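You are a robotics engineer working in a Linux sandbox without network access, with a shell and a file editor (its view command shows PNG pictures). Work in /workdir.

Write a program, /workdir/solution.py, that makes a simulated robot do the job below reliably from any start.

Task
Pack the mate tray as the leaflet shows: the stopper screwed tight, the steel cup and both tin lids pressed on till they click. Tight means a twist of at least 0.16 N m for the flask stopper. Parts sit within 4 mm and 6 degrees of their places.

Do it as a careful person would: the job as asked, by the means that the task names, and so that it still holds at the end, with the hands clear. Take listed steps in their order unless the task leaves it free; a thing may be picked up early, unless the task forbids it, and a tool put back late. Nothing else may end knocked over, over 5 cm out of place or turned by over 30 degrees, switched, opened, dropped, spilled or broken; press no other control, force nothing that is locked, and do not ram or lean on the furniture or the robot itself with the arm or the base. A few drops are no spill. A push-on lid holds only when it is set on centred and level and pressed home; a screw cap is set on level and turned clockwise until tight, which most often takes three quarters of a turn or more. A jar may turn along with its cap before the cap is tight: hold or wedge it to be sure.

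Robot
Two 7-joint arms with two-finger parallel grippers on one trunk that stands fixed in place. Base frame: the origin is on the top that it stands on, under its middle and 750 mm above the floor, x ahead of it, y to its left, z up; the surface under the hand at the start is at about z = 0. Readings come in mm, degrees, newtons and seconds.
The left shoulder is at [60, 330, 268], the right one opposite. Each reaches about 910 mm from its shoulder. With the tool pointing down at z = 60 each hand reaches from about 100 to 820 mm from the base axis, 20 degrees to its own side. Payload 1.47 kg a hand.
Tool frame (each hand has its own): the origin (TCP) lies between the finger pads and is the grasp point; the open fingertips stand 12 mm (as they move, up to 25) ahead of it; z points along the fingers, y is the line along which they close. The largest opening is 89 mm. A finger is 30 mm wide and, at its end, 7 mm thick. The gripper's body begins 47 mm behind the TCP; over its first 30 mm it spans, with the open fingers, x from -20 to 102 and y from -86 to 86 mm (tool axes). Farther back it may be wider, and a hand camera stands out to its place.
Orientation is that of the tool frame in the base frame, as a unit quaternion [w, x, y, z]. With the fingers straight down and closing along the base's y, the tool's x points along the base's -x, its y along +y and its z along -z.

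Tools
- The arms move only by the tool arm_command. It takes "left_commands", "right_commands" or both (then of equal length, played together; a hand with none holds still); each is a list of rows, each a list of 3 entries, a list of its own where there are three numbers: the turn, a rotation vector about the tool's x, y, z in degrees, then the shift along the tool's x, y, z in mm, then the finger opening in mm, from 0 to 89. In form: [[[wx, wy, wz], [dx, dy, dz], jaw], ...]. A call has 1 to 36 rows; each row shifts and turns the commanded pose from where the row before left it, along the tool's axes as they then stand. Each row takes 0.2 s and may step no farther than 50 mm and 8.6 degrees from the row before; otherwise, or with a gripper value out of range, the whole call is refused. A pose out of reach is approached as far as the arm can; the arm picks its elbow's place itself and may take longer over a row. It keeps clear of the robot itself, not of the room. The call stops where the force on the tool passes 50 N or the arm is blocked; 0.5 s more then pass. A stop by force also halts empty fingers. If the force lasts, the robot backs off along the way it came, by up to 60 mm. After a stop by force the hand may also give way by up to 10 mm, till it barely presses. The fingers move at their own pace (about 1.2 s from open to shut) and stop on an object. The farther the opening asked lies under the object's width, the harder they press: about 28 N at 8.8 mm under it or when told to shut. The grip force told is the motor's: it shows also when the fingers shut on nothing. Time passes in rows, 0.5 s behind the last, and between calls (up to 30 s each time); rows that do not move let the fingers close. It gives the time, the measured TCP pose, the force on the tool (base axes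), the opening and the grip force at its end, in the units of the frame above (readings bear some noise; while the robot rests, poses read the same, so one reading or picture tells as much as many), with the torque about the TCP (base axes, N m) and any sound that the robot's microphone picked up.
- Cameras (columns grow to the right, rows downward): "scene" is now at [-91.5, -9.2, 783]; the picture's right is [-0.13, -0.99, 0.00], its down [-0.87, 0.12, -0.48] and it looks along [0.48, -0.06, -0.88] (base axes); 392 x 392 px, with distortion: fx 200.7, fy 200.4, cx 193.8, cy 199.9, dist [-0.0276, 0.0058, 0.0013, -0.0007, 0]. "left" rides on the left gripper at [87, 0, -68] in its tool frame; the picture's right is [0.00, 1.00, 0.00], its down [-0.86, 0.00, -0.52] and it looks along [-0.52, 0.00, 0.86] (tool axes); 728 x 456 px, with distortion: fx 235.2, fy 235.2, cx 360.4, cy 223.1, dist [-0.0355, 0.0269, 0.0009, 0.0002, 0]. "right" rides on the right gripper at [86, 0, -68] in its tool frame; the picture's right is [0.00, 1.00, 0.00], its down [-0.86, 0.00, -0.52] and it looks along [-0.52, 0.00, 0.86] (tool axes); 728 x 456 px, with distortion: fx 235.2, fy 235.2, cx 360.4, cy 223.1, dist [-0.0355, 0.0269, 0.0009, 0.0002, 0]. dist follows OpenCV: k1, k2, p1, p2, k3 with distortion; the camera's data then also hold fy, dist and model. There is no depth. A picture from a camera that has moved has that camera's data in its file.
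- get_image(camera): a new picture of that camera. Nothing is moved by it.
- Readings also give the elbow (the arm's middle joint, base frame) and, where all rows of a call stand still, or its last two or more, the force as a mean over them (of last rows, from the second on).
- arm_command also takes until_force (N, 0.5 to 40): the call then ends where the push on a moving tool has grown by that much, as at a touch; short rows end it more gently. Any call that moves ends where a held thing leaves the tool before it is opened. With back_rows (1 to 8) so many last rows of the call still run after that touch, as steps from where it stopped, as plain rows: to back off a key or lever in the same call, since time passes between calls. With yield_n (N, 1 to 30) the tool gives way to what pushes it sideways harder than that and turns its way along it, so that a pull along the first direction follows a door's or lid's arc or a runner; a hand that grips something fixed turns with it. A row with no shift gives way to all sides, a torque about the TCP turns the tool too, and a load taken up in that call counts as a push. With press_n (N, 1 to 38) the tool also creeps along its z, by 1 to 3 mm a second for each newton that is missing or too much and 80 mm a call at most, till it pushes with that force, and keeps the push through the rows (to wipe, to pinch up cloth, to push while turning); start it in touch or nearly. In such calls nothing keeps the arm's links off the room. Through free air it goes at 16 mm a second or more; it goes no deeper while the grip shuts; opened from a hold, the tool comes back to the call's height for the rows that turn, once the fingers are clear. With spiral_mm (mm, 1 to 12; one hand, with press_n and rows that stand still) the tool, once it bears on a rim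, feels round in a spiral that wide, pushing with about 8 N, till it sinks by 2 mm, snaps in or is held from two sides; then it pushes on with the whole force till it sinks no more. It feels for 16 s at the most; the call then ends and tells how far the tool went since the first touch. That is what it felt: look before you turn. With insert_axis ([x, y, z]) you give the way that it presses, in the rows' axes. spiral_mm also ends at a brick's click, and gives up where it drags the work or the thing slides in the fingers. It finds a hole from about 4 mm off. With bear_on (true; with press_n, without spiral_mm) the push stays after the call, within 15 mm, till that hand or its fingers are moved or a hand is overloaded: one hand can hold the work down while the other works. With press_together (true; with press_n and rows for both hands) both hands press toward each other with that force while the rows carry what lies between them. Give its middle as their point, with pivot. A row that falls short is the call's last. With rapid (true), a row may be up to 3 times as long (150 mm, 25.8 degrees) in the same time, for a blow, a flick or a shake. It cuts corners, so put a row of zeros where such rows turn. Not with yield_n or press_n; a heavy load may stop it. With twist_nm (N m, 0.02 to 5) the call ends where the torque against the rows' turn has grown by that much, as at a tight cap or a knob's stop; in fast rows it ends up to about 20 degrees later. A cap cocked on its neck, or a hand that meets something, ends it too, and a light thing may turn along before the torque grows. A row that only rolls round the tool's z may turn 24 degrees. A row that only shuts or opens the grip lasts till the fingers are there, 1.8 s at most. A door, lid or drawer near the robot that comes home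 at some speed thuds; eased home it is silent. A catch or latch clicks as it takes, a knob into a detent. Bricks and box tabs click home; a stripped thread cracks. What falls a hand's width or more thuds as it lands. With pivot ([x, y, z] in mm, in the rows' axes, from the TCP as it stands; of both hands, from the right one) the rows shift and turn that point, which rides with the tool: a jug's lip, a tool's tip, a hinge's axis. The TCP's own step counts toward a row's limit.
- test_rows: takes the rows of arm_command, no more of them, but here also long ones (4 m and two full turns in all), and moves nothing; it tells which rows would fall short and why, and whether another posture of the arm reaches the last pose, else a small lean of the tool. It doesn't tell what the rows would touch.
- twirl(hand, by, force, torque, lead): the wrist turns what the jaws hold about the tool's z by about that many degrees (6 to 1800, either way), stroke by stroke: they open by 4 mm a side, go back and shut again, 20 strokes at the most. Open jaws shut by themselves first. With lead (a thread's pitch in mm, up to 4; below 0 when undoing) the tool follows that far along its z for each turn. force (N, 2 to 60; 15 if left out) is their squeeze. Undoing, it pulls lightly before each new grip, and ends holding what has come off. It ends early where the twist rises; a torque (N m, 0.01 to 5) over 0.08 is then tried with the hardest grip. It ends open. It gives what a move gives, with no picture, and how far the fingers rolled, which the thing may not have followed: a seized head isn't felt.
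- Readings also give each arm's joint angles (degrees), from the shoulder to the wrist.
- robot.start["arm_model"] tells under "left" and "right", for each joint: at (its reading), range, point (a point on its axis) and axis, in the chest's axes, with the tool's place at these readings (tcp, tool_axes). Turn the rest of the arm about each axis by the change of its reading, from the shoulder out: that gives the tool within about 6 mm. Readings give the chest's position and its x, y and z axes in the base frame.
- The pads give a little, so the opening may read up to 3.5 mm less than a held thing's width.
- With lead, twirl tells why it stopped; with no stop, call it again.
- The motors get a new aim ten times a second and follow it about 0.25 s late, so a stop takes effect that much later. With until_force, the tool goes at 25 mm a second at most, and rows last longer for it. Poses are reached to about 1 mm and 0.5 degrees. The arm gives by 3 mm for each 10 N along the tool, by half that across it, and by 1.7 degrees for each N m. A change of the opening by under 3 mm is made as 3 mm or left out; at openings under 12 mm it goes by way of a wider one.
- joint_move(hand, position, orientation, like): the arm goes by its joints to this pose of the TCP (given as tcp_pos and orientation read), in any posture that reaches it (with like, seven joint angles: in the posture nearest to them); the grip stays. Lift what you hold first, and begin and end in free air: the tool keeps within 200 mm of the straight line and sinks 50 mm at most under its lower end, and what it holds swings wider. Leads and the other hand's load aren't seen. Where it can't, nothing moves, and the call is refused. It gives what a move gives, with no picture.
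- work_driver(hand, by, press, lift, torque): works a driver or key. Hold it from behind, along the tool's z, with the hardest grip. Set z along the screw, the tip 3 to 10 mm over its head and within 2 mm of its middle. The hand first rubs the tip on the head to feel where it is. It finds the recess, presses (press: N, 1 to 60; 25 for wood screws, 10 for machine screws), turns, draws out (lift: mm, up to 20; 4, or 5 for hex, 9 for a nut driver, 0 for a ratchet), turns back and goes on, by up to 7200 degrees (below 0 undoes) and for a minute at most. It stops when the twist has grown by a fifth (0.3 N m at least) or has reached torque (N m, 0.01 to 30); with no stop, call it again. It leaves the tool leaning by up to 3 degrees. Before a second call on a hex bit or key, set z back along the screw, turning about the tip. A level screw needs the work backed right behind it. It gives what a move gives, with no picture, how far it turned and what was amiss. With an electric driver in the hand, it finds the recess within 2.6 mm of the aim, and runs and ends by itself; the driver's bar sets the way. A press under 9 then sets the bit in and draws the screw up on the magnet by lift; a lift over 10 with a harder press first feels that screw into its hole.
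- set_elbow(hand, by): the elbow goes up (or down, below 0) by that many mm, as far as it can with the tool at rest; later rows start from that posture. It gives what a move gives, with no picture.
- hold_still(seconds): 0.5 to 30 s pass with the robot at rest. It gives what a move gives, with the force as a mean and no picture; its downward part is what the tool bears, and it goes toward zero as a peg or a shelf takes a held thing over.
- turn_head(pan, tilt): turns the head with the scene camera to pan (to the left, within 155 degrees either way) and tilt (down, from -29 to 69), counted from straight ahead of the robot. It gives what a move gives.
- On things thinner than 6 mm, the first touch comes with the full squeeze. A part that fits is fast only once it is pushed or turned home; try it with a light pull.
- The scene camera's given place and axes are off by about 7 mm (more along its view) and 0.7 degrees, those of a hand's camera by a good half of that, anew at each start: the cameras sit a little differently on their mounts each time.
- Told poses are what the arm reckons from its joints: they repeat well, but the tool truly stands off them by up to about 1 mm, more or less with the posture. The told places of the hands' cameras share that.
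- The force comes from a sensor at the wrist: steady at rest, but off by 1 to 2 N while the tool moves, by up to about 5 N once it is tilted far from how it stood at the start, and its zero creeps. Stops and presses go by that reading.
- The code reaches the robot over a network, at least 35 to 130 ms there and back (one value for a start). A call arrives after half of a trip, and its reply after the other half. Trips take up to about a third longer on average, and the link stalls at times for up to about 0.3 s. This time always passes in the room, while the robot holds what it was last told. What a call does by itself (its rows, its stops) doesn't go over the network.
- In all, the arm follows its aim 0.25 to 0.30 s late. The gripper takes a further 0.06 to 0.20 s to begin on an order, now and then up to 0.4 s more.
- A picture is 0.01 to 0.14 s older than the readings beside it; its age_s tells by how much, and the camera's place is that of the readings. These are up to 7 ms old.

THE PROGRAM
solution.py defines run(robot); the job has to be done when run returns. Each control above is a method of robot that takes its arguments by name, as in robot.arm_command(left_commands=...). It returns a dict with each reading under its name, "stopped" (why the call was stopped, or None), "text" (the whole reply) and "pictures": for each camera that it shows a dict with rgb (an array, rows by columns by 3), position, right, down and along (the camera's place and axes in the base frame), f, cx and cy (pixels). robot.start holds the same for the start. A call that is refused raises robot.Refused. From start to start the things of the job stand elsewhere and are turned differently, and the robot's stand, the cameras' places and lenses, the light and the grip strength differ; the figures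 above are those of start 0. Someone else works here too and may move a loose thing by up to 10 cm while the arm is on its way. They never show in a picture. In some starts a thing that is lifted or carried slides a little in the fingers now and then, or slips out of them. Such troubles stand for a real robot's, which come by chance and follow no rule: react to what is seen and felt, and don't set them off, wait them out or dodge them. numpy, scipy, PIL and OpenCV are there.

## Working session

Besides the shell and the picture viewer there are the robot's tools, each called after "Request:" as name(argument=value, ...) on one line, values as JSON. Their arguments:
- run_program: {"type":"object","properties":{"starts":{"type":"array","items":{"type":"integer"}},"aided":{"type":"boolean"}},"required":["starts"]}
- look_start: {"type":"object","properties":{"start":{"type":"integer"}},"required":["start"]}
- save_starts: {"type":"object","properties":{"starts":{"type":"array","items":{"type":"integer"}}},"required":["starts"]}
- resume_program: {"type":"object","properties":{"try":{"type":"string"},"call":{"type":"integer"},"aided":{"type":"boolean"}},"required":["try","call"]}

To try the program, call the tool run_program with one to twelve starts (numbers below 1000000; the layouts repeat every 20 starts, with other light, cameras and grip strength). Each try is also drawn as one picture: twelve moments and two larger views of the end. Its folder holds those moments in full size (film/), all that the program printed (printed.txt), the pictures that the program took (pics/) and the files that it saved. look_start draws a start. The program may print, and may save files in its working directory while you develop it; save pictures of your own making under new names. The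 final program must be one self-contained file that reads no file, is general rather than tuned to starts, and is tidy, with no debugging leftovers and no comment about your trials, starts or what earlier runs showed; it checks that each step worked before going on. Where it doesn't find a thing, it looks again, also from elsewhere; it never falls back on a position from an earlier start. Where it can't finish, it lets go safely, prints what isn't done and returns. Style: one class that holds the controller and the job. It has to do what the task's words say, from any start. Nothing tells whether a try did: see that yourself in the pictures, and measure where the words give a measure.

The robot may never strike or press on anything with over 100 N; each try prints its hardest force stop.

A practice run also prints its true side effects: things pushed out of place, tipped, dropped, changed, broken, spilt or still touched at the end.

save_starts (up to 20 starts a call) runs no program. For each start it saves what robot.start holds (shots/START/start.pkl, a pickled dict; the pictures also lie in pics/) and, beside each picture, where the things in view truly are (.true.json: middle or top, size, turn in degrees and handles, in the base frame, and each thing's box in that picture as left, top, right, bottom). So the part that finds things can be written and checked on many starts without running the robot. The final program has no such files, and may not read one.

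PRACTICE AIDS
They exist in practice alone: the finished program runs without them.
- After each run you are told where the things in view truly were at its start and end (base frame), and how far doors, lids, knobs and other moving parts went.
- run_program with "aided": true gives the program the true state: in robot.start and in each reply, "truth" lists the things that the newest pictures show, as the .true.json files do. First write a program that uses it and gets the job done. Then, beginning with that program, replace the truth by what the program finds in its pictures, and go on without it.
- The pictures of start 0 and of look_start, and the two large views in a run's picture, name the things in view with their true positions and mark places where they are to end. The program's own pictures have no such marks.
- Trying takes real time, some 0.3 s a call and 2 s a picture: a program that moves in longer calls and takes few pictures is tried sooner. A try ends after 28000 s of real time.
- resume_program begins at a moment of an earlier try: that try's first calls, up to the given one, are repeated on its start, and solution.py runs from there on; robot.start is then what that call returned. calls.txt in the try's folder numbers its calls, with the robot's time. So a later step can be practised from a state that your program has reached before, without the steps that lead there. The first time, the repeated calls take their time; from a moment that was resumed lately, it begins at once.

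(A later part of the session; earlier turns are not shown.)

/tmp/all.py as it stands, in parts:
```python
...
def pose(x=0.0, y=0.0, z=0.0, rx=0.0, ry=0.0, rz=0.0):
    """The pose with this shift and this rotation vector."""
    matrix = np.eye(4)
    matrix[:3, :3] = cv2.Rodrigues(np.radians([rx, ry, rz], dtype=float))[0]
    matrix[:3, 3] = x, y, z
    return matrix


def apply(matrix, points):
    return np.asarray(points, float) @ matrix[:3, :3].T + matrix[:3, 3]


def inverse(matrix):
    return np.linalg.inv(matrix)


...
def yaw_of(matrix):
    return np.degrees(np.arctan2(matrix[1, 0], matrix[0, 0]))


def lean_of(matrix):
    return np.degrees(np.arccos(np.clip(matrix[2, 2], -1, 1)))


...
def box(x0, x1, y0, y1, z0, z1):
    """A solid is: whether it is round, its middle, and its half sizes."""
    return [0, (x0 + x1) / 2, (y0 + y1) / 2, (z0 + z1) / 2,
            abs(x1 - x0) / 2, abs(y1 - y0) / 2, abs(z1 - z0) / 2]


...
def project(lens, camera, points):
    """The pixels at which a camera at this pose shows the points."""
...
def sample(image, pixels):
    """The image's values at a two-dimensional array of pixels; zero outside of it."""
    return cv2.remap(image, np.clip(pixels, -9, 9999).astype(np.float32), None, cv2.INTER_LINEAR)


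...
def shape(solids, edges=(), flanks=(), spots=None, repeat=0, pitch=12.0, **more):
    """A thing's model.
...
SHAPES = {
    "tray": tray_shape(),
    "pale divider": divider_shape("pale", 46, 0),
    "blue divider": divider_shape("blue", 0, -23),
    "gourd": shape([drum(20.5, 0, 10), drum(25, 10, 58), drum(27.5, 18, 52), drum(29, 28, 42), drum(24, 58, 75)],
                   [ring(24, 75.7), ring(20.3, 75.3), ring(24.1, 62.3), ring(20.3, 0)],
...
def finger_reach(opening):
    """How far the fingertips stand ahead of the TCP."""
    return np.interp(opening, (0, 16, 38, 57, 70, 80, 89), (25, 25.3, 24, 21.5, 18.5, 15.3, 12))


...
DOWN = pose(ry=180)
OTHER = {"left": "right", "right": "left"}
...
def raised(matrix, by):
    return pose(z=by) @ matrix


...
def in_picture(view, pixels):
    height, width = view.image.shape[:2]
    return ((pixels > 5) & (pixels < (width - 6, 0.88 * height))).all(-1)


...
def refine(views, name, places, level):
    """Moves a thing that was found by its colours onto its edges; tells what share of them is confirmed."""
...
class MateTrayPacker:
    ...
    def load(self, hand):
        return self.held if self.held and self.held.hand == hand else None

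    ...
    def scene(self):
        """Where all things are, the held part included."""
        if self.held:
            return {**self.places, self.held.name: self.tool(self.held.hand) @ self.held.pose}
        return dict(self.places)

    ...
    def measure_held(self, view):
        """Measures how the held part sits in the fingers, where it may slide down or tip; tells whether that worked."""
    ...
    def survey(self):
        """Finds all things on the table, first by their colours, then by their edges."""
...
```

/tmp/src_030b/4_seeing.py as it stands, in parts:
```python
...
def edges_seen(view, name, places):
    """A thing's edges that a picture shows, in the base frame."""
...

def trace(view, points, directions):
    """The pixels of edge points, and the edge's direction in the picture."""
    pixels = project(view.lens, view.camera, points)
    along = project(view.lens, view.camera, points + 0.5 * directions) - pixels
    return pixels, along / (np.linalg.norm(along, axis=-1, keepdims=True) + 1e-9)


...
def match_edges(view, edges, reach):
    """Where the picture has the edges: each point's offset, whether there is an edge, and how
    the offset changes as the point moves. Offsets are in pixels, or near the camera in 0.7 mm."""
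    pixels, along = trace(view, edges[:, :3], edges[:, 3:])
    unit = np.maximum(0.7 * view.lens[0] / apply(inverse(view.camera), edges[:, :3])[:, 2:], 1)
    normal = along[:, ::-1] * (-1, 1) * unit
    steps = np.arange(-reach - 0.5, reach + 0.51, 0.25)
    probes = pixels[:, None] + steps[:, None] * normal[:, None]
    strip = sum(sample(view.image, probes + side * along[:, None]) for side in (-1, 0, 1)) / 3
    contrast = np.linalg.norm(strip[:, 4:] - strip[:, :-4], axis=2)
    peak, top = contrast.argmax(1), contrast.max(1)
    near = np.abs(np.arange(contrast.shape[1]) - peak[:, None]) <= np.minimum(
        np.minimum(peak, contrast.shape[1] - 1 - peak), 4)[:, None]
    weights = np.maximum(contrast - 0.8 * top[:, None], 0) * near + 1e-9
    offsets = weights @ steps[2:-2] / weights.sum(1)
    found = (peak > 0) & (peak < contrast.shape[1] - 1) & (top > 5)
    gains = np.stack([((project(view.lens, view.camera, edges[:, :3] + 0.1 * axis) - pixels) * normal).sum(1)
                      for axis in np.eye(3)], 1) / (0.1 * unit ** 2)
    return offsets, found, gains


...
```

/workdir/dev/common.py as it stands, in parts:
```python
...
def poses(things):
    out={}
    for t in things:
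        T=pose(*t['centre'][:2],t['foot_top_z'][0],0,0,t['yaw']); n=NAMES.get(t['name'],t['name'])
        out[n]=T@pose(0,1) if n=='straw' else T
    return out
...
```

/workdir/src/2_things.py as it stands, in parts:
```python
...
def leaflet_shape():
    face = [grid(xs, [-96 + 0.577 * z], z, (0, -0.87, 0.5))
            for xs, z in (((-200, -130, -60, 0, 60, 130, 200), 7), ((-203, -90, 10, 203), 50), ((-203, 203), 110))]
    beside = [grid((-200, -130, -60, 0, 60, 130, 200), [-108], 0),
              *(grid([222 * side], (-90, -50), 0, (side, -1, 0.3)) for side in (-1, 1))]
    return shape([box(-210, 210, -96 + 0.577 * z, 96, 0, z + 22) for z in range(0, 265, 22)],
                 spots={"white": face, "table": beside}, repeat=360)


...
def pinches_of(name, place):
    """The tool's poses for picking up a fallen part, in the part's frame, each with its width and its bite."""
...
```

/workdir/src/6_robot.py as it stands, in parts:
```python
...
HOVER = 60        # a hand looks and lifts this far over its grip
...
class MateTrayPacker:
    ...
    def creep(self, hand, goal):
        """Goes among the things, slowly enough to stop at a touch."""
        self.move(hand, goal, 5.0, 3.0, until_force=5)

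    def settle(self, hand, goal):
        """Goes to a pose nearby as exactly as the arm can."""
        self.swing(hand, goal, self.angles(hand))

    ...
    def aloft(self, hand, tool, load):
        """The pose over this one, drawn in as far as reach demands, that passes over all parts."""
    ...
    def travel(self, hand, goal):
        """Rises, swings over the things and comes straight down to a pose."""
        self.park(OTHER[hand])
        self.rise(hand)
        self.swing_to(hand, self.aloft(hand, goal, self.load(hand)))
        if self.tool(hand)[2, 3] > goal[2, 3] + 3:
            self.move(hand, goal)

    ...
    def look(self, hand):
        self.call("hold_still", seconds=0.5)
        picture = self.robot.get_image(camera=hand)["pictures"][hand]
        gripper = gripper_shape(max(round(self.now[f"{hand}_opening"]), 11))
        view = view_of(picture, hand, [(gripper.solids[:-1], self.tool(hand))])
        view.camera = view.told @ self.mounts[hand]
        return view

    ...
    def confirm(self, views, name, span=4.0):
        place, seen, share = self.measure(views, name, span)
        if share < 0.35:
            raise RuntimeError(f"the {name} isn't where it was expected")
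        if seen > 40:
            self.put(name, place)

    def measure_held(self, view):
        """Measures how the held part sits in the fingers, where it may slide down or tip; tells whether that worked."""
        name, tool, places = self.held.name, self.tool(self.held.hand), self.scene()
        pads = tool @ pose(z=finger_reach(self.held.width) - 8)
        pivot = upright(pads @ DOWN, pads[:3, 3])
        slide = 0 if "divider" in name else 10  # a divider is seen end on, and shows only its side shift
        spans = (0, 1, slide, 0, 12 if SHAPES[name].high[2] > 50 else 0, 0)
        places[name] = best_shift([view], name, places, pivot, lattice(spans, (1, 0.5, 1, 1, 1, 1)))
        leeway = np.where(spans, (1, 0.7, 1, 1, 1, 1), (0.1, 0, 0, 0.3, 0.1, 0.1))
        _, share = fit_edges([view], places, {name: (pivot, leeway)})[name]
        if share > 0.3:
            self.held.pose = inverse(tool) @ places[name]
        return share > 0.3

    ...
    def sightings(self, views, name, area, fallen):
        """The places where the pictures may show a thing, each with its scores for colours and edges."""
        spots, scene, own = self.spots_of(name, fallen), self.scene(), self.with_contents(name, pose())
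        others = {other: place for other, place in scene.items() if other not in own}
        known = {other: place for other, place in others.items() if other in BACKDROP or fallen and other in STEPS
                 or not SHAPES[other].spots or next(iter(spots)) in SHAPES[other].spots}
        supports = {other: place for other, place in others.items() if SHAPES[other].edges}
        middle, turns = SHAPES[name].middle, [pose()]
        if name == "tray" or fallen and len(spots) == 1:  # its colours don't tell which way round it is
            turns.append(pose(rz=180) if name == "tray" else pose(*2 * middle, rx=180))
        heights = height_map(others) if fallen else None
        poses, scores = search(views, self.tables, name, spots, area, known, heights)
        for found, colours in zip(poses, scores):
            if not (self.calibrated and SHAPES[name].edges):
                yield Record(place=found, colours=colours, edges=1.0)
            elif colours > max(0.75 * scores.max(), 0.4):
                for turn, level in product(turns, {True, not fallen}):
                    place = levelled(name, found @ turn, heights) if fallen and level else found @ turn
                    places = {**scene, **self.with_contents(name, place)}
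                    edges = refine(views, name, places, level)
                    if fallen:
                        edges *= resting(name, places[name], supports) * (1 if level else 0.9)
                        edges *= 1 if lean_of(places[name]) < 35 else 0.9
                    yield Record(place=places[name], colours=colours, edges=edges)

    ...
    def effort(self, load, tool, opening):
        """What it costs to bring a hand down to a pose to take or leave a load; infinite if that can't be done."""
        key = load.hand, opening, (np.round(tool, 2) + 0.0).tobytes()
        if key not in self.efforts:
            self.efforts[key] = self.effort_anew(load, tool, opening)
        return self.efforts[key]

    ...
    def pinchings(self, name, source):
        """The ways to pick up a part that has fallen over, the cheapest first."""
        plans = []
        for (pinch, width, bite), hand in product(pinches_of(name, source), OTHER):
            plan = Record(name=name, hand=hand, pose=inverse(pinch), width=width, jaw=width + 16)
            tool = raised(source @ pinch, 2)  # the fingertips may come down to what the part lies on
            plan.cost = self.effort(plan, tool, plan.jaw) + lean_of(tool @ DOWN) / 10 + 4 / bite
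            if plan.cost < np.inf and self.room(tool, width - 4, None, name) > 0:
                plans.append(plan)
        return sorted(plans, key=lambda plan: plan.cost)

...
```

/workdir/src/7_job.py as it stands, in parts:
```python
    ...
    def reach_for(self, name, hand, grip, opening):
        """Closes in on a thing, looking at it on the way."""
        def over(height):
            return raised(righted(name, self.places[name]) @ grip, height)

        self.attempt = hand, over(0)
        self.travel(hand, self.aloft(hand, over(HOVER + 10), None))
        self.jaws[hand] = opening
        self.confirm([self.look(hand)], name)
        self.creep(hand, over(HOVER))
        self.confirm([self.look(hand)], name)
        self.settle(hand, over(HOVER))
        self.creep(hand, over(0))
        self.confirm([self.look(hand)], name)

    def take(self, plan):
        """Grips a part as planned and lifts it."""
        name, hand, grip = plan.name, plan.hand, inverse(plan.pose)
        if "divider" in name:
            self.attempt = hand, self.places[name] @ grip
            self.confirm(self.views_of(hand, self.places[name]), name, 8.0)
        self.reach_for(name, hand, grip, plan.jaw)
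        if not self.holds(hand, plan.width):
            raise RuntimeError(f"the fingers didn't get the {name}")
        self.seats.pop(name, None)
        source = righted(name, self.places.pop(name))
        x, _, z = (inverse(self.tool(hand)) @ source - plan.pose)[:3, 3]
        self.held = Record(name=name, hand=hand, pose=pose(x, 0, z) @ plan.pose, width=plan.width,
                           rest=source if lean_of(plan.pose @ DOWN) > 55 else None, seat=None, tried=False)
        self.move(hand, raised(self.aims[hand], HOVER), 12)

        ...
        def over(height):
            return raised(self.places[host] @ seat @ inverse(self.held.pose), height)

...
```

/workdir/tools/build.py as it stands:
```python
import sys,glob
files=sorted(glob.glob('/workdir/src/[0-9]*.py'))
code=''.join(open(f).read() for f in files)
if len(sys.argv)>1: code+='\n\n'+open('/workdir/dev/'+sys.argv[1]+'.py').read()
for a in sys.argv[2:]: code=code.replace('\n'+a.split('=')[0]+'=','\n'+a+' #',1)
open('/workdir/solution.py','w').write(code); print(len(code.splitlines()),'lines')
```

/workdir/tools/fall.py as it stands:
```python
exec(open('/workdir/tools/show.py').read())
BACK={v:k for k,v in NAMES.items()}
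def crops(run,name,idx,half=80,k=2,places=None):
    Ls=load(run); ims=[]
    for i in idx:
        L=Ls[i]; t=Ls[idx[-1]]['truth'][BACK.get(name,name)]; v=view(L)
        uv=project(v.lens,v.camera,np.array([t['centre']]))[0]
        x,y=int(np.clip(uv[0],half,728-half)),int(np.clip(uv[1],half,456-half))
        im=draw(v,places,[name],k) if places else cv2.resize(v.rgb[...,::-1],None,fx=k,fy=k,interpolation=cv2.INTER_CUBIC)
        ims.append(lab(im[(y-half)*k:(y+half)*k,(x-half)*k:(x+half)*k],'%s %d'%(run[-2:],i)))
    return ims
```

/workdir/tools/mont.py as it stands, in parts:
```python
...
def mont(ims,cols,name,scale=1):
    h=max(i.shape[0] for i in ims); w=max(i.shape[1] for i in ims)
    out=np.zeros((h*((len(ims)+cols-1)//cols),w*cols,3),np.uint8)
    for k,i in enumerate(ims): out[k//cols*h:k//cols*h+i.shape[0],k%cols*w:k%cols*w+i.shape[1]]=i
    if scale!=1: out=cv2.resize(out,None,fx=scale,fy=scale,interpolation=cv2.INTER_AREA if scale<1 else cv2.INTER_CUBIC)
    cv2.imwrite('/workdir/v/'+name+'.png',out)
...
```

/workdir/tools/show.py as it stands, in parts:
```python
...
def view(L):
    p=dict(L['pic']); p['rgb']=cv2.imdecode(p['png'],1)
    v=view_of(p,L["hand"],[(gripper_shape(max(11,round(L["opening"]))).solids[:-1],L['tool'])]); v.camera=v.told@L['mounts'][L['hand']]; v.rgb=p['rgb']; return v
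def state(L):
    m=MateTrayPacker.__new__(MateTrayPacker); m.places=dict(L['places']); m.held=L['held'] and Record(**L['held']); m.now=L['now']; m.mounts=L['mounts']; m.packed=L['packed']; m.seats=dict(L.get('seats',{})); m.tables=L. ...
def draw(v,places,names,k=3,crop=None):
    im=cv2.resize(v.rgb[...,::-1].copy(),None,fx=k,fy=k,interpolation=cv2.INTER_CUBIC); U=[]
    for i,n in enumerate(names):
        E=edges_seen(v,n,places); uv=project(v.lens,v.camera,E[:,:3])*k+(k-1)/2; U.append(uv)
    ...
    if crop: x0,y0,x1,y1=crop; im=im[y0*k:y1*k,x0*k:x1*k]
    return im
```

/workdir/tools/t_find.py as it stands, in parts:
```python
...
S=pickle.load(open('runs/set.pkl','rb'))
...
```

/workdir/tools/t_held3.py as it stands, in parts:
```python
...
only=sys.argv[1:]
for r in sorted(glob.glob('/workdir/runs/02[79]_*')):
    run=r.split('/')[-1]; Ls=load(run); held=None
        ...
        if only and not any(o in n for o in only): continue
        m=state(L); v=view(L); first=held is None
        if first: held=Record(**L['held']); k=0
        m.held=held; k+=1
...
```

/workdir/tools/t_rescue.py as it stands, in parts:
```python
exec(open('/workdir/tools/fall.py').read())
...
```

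View /workdir/v/c.png

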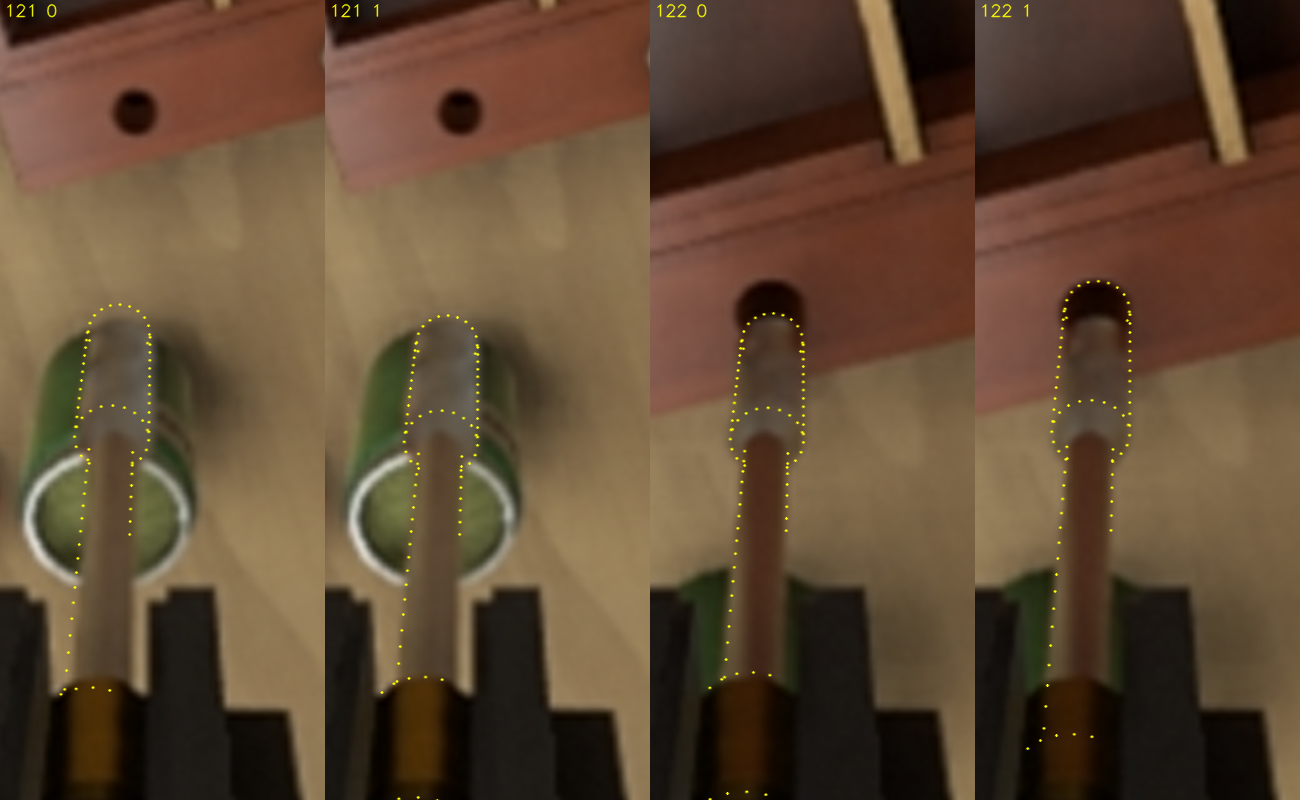

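```bash
cd /workdir && sed -i "s#runs/02\[79\]_\*')#runs/029_*')+glob.glob('/workdir/runs/03[08]_*')#; s/if first: held=Record(\*\*L\['held'\]); k=0/if first or held.hand!=L['held']['hand']: held=Record(**L['held']); k=0/; s/^        m=state(L); v=view(L); first/        if L['held'].get('rest') is not None or run[-2:]=='70' and n=='straw': continue\n        m=state(L); v=view(L); first/" tools/t_held3.py && (python tools/t_held3.py > /tmp/before 2>&1 &) ; sleep 5; python - <<'EOF'
p='src/4_seeing.py'; s=open(p).read()
s=s.replace('''def trace(view''','''def without_edges(view, places, but):
    """The view with the edges of all things but one blotted out, so that they aren't taken for that one's."""
    slopes = view.slopes.copy()
    for name in places:
        if name != but and SHAPES[name].edges:
            for pixel in project(view.lens, view.camera, edges_seen(view, name, places)[:, :3]):
                cv2.circle(slopes, np.rint(pixel).astype(int).tolist(), 3, (0, 0, 0), -1)
    return Record(**{**vars(view), "slopes": slopes})


def trace(view''')
s=s.replace('''    found = (peak > 0) & (peak < contrast.shape[1] - 1) & (top > 5)
''','''    blotted = sample(view.slopes, (pixels + offsets[:, None] * normal)[None])[0].sum(1) == 0
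    found = (peak > 0) & (peak < contrast.shape[1] - 1) & (top > 5) & ~blotted
''')
open(p,'w').write(s)
p='src/6_robot.py'; s=open(p).read()
s=s.replace('''        pads = tool @ pose(z=finger_reach(self.held.width) - 8)
''','''        view, pads = without_edges(view, places, name), tool @ pose(z=finger_reach(self.held.width) - 8)
''')
open(p,'w').write(s)
EOF
python tools/t_held3.py > /tmp/after 2>&1; sleep 3; cat /tmp/before; echo; cat /tmp/after
```

```text
62 21 2 pale divider [ 1.9 -0.5 -0.1] tilt 0/0 True
62 53 2 yerba tin [  3.7  -1.1 -13.4] tilt 12/1 True
62 54 3 yerba tin [  3.1  -1.2 -12.9] tilt 12/1 True
62 55 4 yerba tin [  2.8  -1.3 -13.2] tilt 12/1 True
62 56 5 yerba tin [  3.5  -0.9 -12.4] tilt 11/0 True
62 57 6 yerba tin [  3.1  -1.2 -12.3] tilt 12/1 True
62 58 7 yerba tin [  2.3  -0.7 -12.2] tilt 12/1 True
62 59 8 yerba tin [  3.1  -1.2 -11.8] tilt 13/2 True
62 123 2 straw [-1.1  1.2  6.7] tilt 5/0 True
63 90 2 straw [-2.   1.4  0.3] tilt 0/1 True
65 92 2 straw [-1.6  0.1  0.8] tilt 3/0 True
66 40 2 gourd [ 1.6  0.4 -0.8] tilt 1/0 True
66 70 4 yerba lid [-0.3 -0.3  2.6] tilt 1/2 True
67 90 2 cup [ 1.7  1.  -0.1] tilt 0/1 True
67 102 2 straw [-2.5  0.8  3.4] tilt 1/1 True
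68 30 2 blue divider [-2.3  0.6 -0.4] tilt 1/1 True
68 96 2 cup [ 1.8 -0.3 -0.9] tilt 1/0 True
69 21 2 pale divider [-1.7 -0.2  0.1] tilt 1/1 True
69 98 2 straw [-2.2  0.3  1.4] tilt 0/1 True
70 32 4 blue divider [-2.4  0.3 -0.8] tilt 3/3 True
70 33 5 blue divider [-0.7 -0.4  0.3] tilt 4/4 True
70 34 6 blue divider [-0.8 -0.6 -0.1] tilt 4/4 True
70 35 7 blue divider [-0.6 -0.3 -0.1] tilt 6/6 True
70 36 8 blue divider [-1.1 -0.2  0.2] tilt 7/8 True
71 62 4 yerba lid [-0.8  0.6 -1.3] tilt 1/4 True
71 91 2 straw [-3.3  0.3  3.3] tilt 0/1 True
72 63 3 yerba lid [-0.8 -1.2  0.1] tilt 17/8 True
72 64 4 yerba lid [-3.1 -2.2  0.3] tilt 18/9 True
72 65 5 yerba lid [ 0.3 -0.8 -0.1] tilt 0/9 True
72 66 6 yerba lid [ 0.4  0.4 -0.7] tilt 0/9 True
72 67 7 yerba lid [ 0.5 -0.2 -1.2] tilt 0/9 True
72 68 8 yerba lid [-0.3  1.1  0.2] tilt 19/10 True
73 59 2 sugar lid [ 0.3  0.6 -0. ] tilt 4/4 True
73 102 2 straw [-2.3  0.3  1.7] tilt 0/0 True
84 122 2 straw [-4.9 -0.4 11. ] tilt 5/0 True
84 123 3 straw [-7.1 -0.8 17.2] tilt 7/5 True
84 124 4 straw [-8.9  0.  20.1] tilt 2/12 True
84 125 5 straw [-4.1 -0.3 16. ] tilt 0/2 True
84 126 6 straw [-4.5 -0.8 15.9] tilt 0/2 True
84 127 7 straw [-4.9 -0.9 18. ] tilt 0/2 True
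84 128 8 straw [-8.2 -0.9  6.2] tilt 16/14 True
85 157 2 straw [0.9 0.6 5.3] tilt 4/0 True
85 158 3 straw [-2.7  1.  13.2] tilt 6/3 True
85 159 4 straw [-4.   0.4 15.7] tilt 3/9 True
85 160 5 straw [-4.2  1.  17.1] tilt 4/10 True
85 161 6 straw [-1.9  1.   4.7] tilt 11/11 True
85 162 7 straw [-4.3  0.9 15.2] tilt 6/1 True
85 163 8 straw [-4.  -0.4  6.3] tilt 7/6 True
86 304 2 straw [-1.5 -1.1  2.2] tilt 4/1 True
87 39 2 pale divider [-1.8  0.3  1.3] tilt 0/0 True
87 41 4 pale divider [-2.   0.8  1.1] tilt 1/2 True
pale divider med [0.1 0.  0.2 0.2] mad [0.8 0.4 0.2 0.2]
blue divider med [-0.3  0.1 -0.3  0.2] mad [0.8 0.4 0.4 0.2]
       gourd med [ 0.4  0.1 -0.2  0.3] mad [0.7 0.5 0.9 0.7]
   sugar tin med [ 0.4 -0.2 -0.4  0.3] mad [0.5 0.6 0.6 0.2]
   yerba tin med [ 0.5 -0.  -0.4  0.2] mad [0.4 0.8 0.5 0. ]
   sugar lid med [ 0.9  0.1 -0.5  0. ] mad [0.7 0.4 0.5 0.6]
   yerba lid med [ 0.   0.2  0.3 -0.2] mad [0.9 0.4 0.3 0.4]
       flask med [ 0.4 -0.3  0.3  0.2] mad [0.4 0.8 0.6 0.1]
     stopper med [ 0.8  0.1 -0.4  0.1] mad [0.6 0.2 0.6 0.5]
         cup med [ 0.9  0.2 -0.6 -0.4] mad [0.8 0.4 0.5 0.4]
       brush med [ 0.   0.1 -0.1  0.1] mad [0.5 0.4 0.9 0.3]
       straw med [-1.6  0.3  2.2  0.3] mad [1.  0.7 2.  1.7]

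62 21 2 pale divider [ 1.9 -0.5 -0.1] tilt 0/0 True
62 53 2 yerba tin [  3.8  -1.2 -13.5] tilt 11/1 True
62 54 3 yerba tin [  3.   -1.  -12.9] tilt 12/1 True
62 55 4 yerba tin [  2.9  -1.5 -13.3] tilt 12/1 True
62 56 5 yerba tin [  3.4  -0.4 -12.4] tilt 11/0 True
62 57 6 yerba tin [  3.1  -1.  -12.3] tilt 12/1 True
62 58 7 yerba tin [  2.4  -0.4 -12.2] tilt 12/1 True
62 59 8 yerba tin [  3.   -0.6 -11.7] tilt 13/2 True
63 90 2 straw [-2.   1.4  0.3] tilt 0/1 True
66 40 2 gourd [ 1.6  0.4 -0.9] tilt 1/0 True
67 90 2 cup [ 1.7  1.  -0.1] tilt 0/1 True
67 102 2 straw [-2.4  0.8  3.3] tilt 1/1 True
68 30 2 blue divider [-2.3  0.6 -0.4] tilt 1/1 True
68 96 2 cup [ 1.8 -0.3 -0.9] tilt 1/0 True
69 21 2 pale divider [-1.7 -0.2  0.1] tilt 1/1 True
69 98 2 straw [-2.2  0.3  1.4] tilt 0/1 True
70 32 4 blue divider [-2.4  0.3 -0.8] tilt 3/3 True
70 33 5 blue divider [-0.7 -0.4  0.3] tilt 4/4 True
70 34 6 blue divider [-0.8 -0.6 -0.1] tilt 4/4 True
70 35 7 blue divider [-0.6 -0.3 -0.1] tilt 6/6 True
70 36 8 blue divider [-1.1 -0.2  0.2] tilt 7/8 True
71 62 4 yerba lid [-0.8  0.6 -1.3] tilt 1/4 True
71 91 2 straw [-3.4  0.3  3.3] tilt 0/1 True
72 63 3 yerba lid [-0.8 -1.2  0.2] tilt 17/8 True
72 64 4 yerba lid [-3.1 -2.2  0.3] tilt 18/9 True
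72 65 5 yerba lid [ 0.3 -0.8 -0.1] tilt 0/9 True
72 66 6 yerba lid [ 0.4  0.4 -0.7] tilt 0/9 True
72 67 7 yerba lid [0.5 0.1 1.1] tilt 0/9 True
72 68 8 yerba lid [ 0.2  1.3 -1.5] tilt 19/10 True
73 59 2 sugar lid [0.3 0.6 0. ] tilt 4/4 True
73 102 2 straw [-2.3  0.3  1.7] tilt 0/0 True
83 185 2 sugar tin [ 2.6  1.3 -0.4] tilt 1/2 True
84 122 2 straw [-2.5 -0.7  2.8] tilt 1/0 True
84 123 3 straw [-2.1 -1.3  1.4] tilt 6/5 True
84 124 4 straw [-2.3 -0.6  1.2] tilt 11/12 True
84 126 6 straw [ 2.7 -1.1  7.1] tilt 14/2 True
84 127 7 straw [ 2.2 -0.7  8.1] tilt 14/2 False
84 128 8 straw [ 2.9 -2.   0.2] tilt 34/14 True
85 157 2 straw [2.3 0.6 0.6] tilt 0/0 True
85 159 4 straw [0.9 0.3 0.5] tilt 8/9 True
85 160 5 straw [0.5 0.6 0.1] tilt 7/10 True
85 161 6 straw [2.3 0.9 0.5] tilt 10/11 True
85 163 8 straw [ 1.5 -0.7  0.8] tilt 5/6 True
86 304 2 straw [-0.2 -1.2  3.3] tilt 0/1 True
87 39 2 pale divider [-1.8  0.3  1.3] tilt 0/0 True
87 41 4 pale divider [-2.   0.8  1.1] tilt 1/2 True
pale divider med [0.1 0.  0.2 0.2] mad [0.8 0.4 0.2 0.2]
blue divider med [-0.3  0.1 -0.3  0.2] mad [0.8 0.4 0.4 0.2]
       gourd med [ 0.4  0.1 -0.3  0.4] mad [0.7 0.4 0.9 0.7]
   sugar tin med [ 0.4 -0.2 -0.4  0.3] mad [0.5 0.5 0.5 0.2]
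   yerba tin med [ 0.5 -0.  -0.4  0.2] mad [0.4 0.8 0.5 0.1]
   sugar lid med [ 0.9  0.1 -0.5  0. ] mad [0.7 0.3 0.5 0.6]
   yerba lid med [ 0.   0.2  0.3 -0.2] mad [0.9 0.4 0.3 0.3]
       flask med [ 0.4 -0.3  0.3  0.2] mad [0.4 0.8 0.6 0.1]
     stopper med [ 0.8  0.1 -0.4  0.1] mad [0.6 0.2 0.6 0.5]
         cup med [ 0.9  0.2 -0.6 -0.4] mad [0.8 0.4 0.5 0.4]
       brush med [ 0.   0.1 -0.1  0.1] mad [0.5 0.4 1.  0.2]
       straw med [-1.2  0.3  1.6  0.2] mad [1.7 0.7 1.7 0.6]
```

```bash
cd /workdir && cat > /tmp/t.py <<'EOF'
exec(open('/workdir/tools/fall.py').read())
Ls=load('029_start62'); ims=[]; held=None
for i in (52,53):
    L=Ls[i]; m=state(L); v=view(L); held=held or m.held; m.held=held
    print(np.round(inverse(L['tool'])@np.r_[L['truth']['small yerba tin']['centre'],1],1), np.round(apply(held.pose,SHAPES['yerba tin'].middle),1))
    for after in (0,1):
        if after: m.measure_held(v)
        im=draw(v,m.scene(),['yerba tin'],2,(260,110,460,380)); ims.append(lab(im,'%d %d'%(i,after)))
mont(ims,4,'c')
EOF
python /tmp/t.py
```

```text
[ 3.6 -0.6 31.4  1. ] [-5.  0. 37.]
[ 3.8  0.  30.8  1. ] [-5.6 -0.4 36.1]
```

View /workdir/v/c.png

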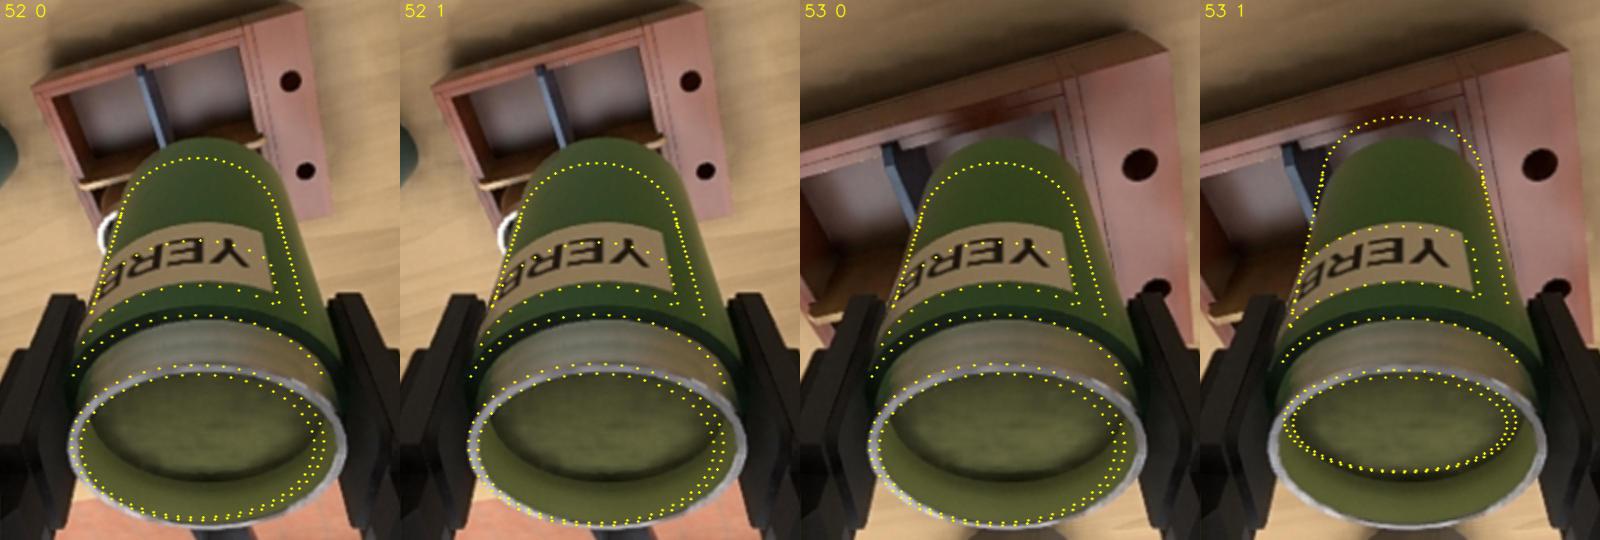

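```bash
cd /workdir && python - <<'EOF'
p='src/6_robot.py'; s=open(p).read()
s=s.replace('''                    edges = refine(views, name, places, level)
                    if fallen:
''','''                    glossy = name == "straw" and lean_of(place) > 35  # its gleam would be taken for its edges
                    edges = colours ** 2 if glossy else refine(views, name, places, level)
                    if fallen:
''')
s=s.replace('''        for (pinch, width, bite), hand in product(pinches_of(name, source), OTHER):
            plan = Record(name=name, hand=hand, pose=inverse(pinch), width=width, jaw=width + 16)
            tool = raised(source @ pinch, 2)  # the fingertips may come down to what the part lies on
            plan.cost = self.effort(plan, tool, plan.jaw) + lean_of(tool @ DOWN) / 10 + 4 / bite
''','''        for (pinch, width, bite), hand, play in product(pinches_of(name, source), OTHER, (16, 7)):
            plan = Record(name=name, hand=hand, pose=inverse(pinch), width=width, jaw=width + play)
            tool = raised(source @ pinch, 2)  # the fingertips may come down to what the part lies on
            plan.cost = self.effort(plan, tool, plan.jaw) + lean_of(tool @ DOWN) / 10 + 4 / bite + (16 - play) / 2
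''')
open(p,'w').write(s)
p='src/2_things.py'; s=open(p).read()
s=s.replace('''    return shape([box(-210, 210, -96 + 0.577 * z, 96, 0, z + 22) for z in range(0, 265, 22)],''','''    steps = [0, 7, 14, *range(22, 287, 22)]
    return shape([box(-210, 210, -96 + 0.577 * low, 96, 0, high) for low, high in zip(steps, steps[1:])],''')
open(p,'w').write(s)
p='src/7_job.py'; s=open(p).read()
a=s.index('        self.attempt = hand, over(0)\n        self.travel(hand, self.aloft(hand, over(HOVER + 10)'); b=s.index('    def take(self')
s=s[:a]+'''        def check():
            if lean_of(self.places[name]) < 35:  # a fallen part has just had a close look
                self.confirm([self.look(hand)], name)

        self.attempt = hand, over(0)
        self.travel(hand, self.aloft(hand, over(HOVER + 10), None))
        self.jaws[hand] = opening
        check()
        self.creep(hand, over(HOVER))
        check()
        self.settle(hand, over(HOVER))
        self.creep(hand, over(0))
        check()

'''+s[b:]
open(p,'w').write(s)
EOF
bash tools/par.sh tools/t_fall.py straw | cut -c1-160; bash tools/par.sh tools/t_rescue.py straw 03886/161 03887/108; python tools/t_why.py 03887/123
```

```text
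0 of 0
ok  02970/140s straw z7 tilt 90 1s | true: c0.74 e0.50 d4 t0 | false: c0.71 e0.45 d5 t0
ok  03884/91s straw z7 tilt 90 1s | true: c0.76 e0.52 d3 t0 | false: c0.69 e0.43 d5 t0
ok  03885/149s straw z6 tilt 90 1s | true: c0.70 e0.44 d1 t0 | false: c0.57 e0.29 d13 t0
ok  03886/186s straw z7 tilt 90 1s | true: c0.68 e0.42 d4 t0 | false: c0.61 e0.30 d9 t8
ok  03887/123s straw z7 tilt 90 1s | true: c0.79 e0.57 d2 t0 | false: c0.69 e0.39 d11 t9
5 of 5
03887/108b brush tilt 90 packing - 0s | relay - 0s | handover 5.3 6s | removal 1.7 1s | push - 8s
02970/140s straw tilt 90 packing - 0s | relay - 0s | handover 4.1 7s | removal 1.8 1s | push 28.1 13s | ([478.0, -248.0, 26.0], [466.0, -307.0, 26.0])
03884/91s straw tilt 90 packing - 0s | relay - 0s | handover 2.9 2s | removal 1.9 1s | push 29.2 4s | ([266.0, -206.0, 26.0], [307.0, -163.0, 26.0])
03885/149s straw tilt 90 packing - 0s | relay - 0s | handover 1.7 5s | removal 1.5 1s | push 38.7 7s | ([376.0, -164.0, 28.0], [316.0, -165.0, 28.0])
03886/161b brush tilt 90 packing - 0s | relay - 0s | handover 42.0 2s | removal 7.1 1s | push - 4s
03886/186s straw tilt 90 packing - 0s | relay - 0s | handover 55.0 4s | removal 52.8 1s | push - 6s
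03887/123s straw tilt 90 packing - 0s | relay - 0s | handover - 4s | removal - 0s | push - 18s
03887/123s [ 530. -278.    5.] heading 81 bases [array([ 60., 330.]), array([  60., -330.])] {'leaflet': 0, 'block': 6}
   left {'ik': 38, 'leaflet': 2}
   right {'leaflet': 38, 'block': 2}
   push [0.16 0.99] rooms 0 -2 -3 pinches 0 [{}, {}]
   push [-0.16 -0.99] rooms 0 -10 -10 pinches 0 [{}, {}]
   push [-0.99  0.16] rooms 0 9 12 pinches 66 [{}, {}]
   push [ 0.99 -0.16] rooms 0 -9 -10 pinches 0 [{}, {}]
```

```bash
cd /workdir && cp -r src /tmp/src_039 && export OMP_NUM_THREADS=1 OPENBLAS_NUM_THREADS=1 && cat tools/t_find.py | head -30 && (timeout 560 python tools/t_find.py 20 21 22 23 24 25 26 27 28 29 > /tmp/f0 2>&1 & timeout 560 python tools/t_find.py 30 31 32 33 34 35 36 37 38 39 > /tmp/f1 2>&1; wait); cat /tmp/f0 /tmp/f1 | cut -c1-200; python tools/build.py aided
```

```text
exec(open('/workdir/tools/show.py').read())
S=pickle.load(open('runs/set.pkl','rb'))
class T(MateTrayPacker):
    def move(s,*a): pass
    def tool(s,h): return pose()
    def overview(s,*a):
        if s.tables: raise RuntimeError('second overview')
        s.tables={h:table_colour([v for v in s.V[:8] if v.hand==h]) for h in OTHER}; return s.V[:8]
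    def views_of(s,h,p): return [v for v in s.V[8:] if v.hand==h]
    def sightings(s,v,n,*a):
        r=list(super().sightings(v,n,*a)); s.log[n]=sorted(r,key=lambda e:-e.colours*e.edges); return r
for s in map(int,sys.argv[1:]):
    d=S[s]; P=poses(d['truth'].values()); m=T(Record(start=pickle.load(open('shots/0/start.pkl','rb')))); m.V=[view(L) for L in d['looks']]; m.log={}; t=time.time()
    try: m.survey()
    except RuntimeError as e: print(s,'FAIL',e)
    out=[]
    for n,r in m.log.items():
        if n not in m.places: out.append('**%s missing %s'%(n,['%.2f %.2f %d'%(e.colours,e.edges,gap_between(e.place,P[n])) for e in r[:2]])); continue
        e=gap_between(m.places[n],P[n]); y=wrap(yaw_of(m.places[n])-yaw_of(P[n]),SHAPES[n].repeat or 1e-9)
        nxt=max([b.colours*b.edges for b in r if gap_between(b.place,r[0].place)>25 or n=='tray' and abs(wrap(yaw_of(b.place)-yaw_of(r[0].place)))>90]+[0])/(r[0].colours*r[0].edges)
        bad=e>(2.5 if n not in('leaflet','carton') else 12) or abs(y)>4
        if bad or r[0].colours<.62 or r[0].edges<(.45 if n!="carton" else .3) or nxt>(.6 if n!="tray" else .76) and n not in("leaflet","carton"): out.append('%s%s %.0f/%.0f c%.2f e%.2f n%.2f'%('**'*int(bad),n,e,y,r[0].colours,r[0].edges,nxt))
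    print(s,'%.0fs'%(time.time()-t),'dm',[round(float(np.abs(np.r_[(D:=inverse(d['mounts'][h])@m.mounts[h])[:3,3],5*turn_of(D)]).max()),1) for h in OTHER],' | '.join(out),flush=True)
20 48s dm [0.2, 0.1] 
21 44s dm [0.1, 0.1] 
22 44s dm [0.2, 0.1] stand 1/-0 c0.56 e0.63 n0.00
23 44s dm [0.5, 0.3] **stand 497/-18 c0.63 e0.35 n0.00
24 48s dm [0.2, 0.1] **carton 7/5 c0.66 e1.00 n0.87
25 47s dm [0.1, 0.2] 
26 46s dm [0.3, 0.2] stand 0/0 c0.55 e0.43 n0.00
27 46s dm [0.2, 0.1] yerba tin 2/-0 c0.61 e0.55 n0.00
28 49s dm [0.1, 0.1] 
29 51s dm [0.1, 0.1] 
30 45s dm [0.1, 0.1] 
31 45s dm [0.2, 0.3] 
32 47s dm [0.1, 0.1] 
33 46s dm [0.2, 0.2] **sugar tin 4/-1 c0.72 e0.53 n0.00 | **sugar lid 3/-0 c0.87 e0.81 n0.00 | **cup 3/0 c0.91 e0.65 n0.00
34 44s dm [0.2, 0.1] **sugar tin 3/1 c0.63 e0.56 n0.00
35 48s dm [0.1, 0.2] **carton 4/6 c0.54 e1.00 n0.96
36 45s dm [0.3, 0.4] 
37 46s dm [0.4, 0.1] **sugar tin 3/0 c0.81 e0.52 n0.00 | **yerba tin 3/1 c0.84 e0.63 n0.00
38 52s dm [0.1, 0.2] carton 6/-4 c0.60 e1.00 n0.95
39 50s dm [0.4, 0.1] **carton 5/5 c0.55 e1.00 n0.91 | **stand 466/95 c0.48 e0.45 n0.29
2016 lines
```

```bash
cd /workdir && cat > /tmp/t.py <<'EOF'
src=open('/workdir/tools/t_find.py').read().split('for s in map')[0]; exec(src)
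class U(T):
    def sightings(s,v,n,*a):
        r=super().sightings(v,n,*a)
        if n=='stand': print('  cal',s.calibrated,len(v),[('%.2f %.2f'%(e.colours,e.edges),np.round(e.place[:2,3]).tolist(),round(yaw_of(e.place))) for e in r[:4]])
        return r
ims=[]
for s in map(int,sys.argv[1:]):
    d=S[s]; P=poses(d['truth'].values()); m=U(Record(start=pickle.load(open('shots/0/start.pkl','rb')))); m.V=[view(L) for L in d['looks']]; m.log={}
    print(s,{n:(np.round(P[n][:2,3]).tolist(),round(yaw_of(P[n]))) for n in('stand','carton','tray','block') if n in P})
    try: m.survey()
    except RuntimeError as e: print('FAIL',e)
    print('  carton',np.round(m.places.get('carton',pose())[:2,3]))
    for v in m.V[:8]:
        uv=project(v.lens,v.camera,P['stand'][None,:3,3])[0]
        if in_picture(v,uv[None])[0]:
            x,y=int(np.clip(uv[0],60,668)),int(np.clip(uv[1],60,396)); ims.append(lab(cv2.resize(v.rgb[y-60:y+60,x-60:x+60,::-1],(240,240)),s))
mont(ims,6,'c')
EOF
python /tmp/t.py 23 39
```

```text
23 {'stand': ([257.0, 37.0], -67), 'carton': ([655.0, 330.0], -83), 'tray': ([274.0, -240.0], 168), 'block': ([425.0, -473.0], -77)}
  cal False 8 [('0.55 1.00', [656.0, 323.0], -84), ('0.55 1.00', [655.0, 323.0], 96), ('0.54 1.00', [257.0, 37.0], -62), ('0.53 1.00', [665.0, 347.0], 80)]
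  cal True 14 [('0.63 0.35', [660.0, 327.0], -83), ('0.63 0.35', [660.0, 327.0], 97), ('0.62 0.34', [660.0, 331.0], -83), ('0.60 0.34', [659.0, 338.0], 97)]
  carton [662. 330.]
39 {'stand': ([262.0, 297.0], -89), 'carton': ([655.0, 530.0], -83), 'tray': ([349.0, -53.0], 78), 'block': ([455.0, -257.0], -88)}
  cal False 8 [('0.51 1.00', [678.0, 481.0], -40), ('0.51 1.00', [649.0, 519.0], 97), ('0.51 1.00', [677.0, 504.0], 52), ('0.50 1.00', [646.0, 537.0], 97)]
  cal True 14 [('0.50 0.00', [657.0, 531.0], 97), ('0.49 0.00', [683.0, 504.0], -174), ('0.48 0.13', [662.0, 547.0], 102), ('0.48 0.45', [685.0, 494.0], 5)]
  carton [652. 526.]
```

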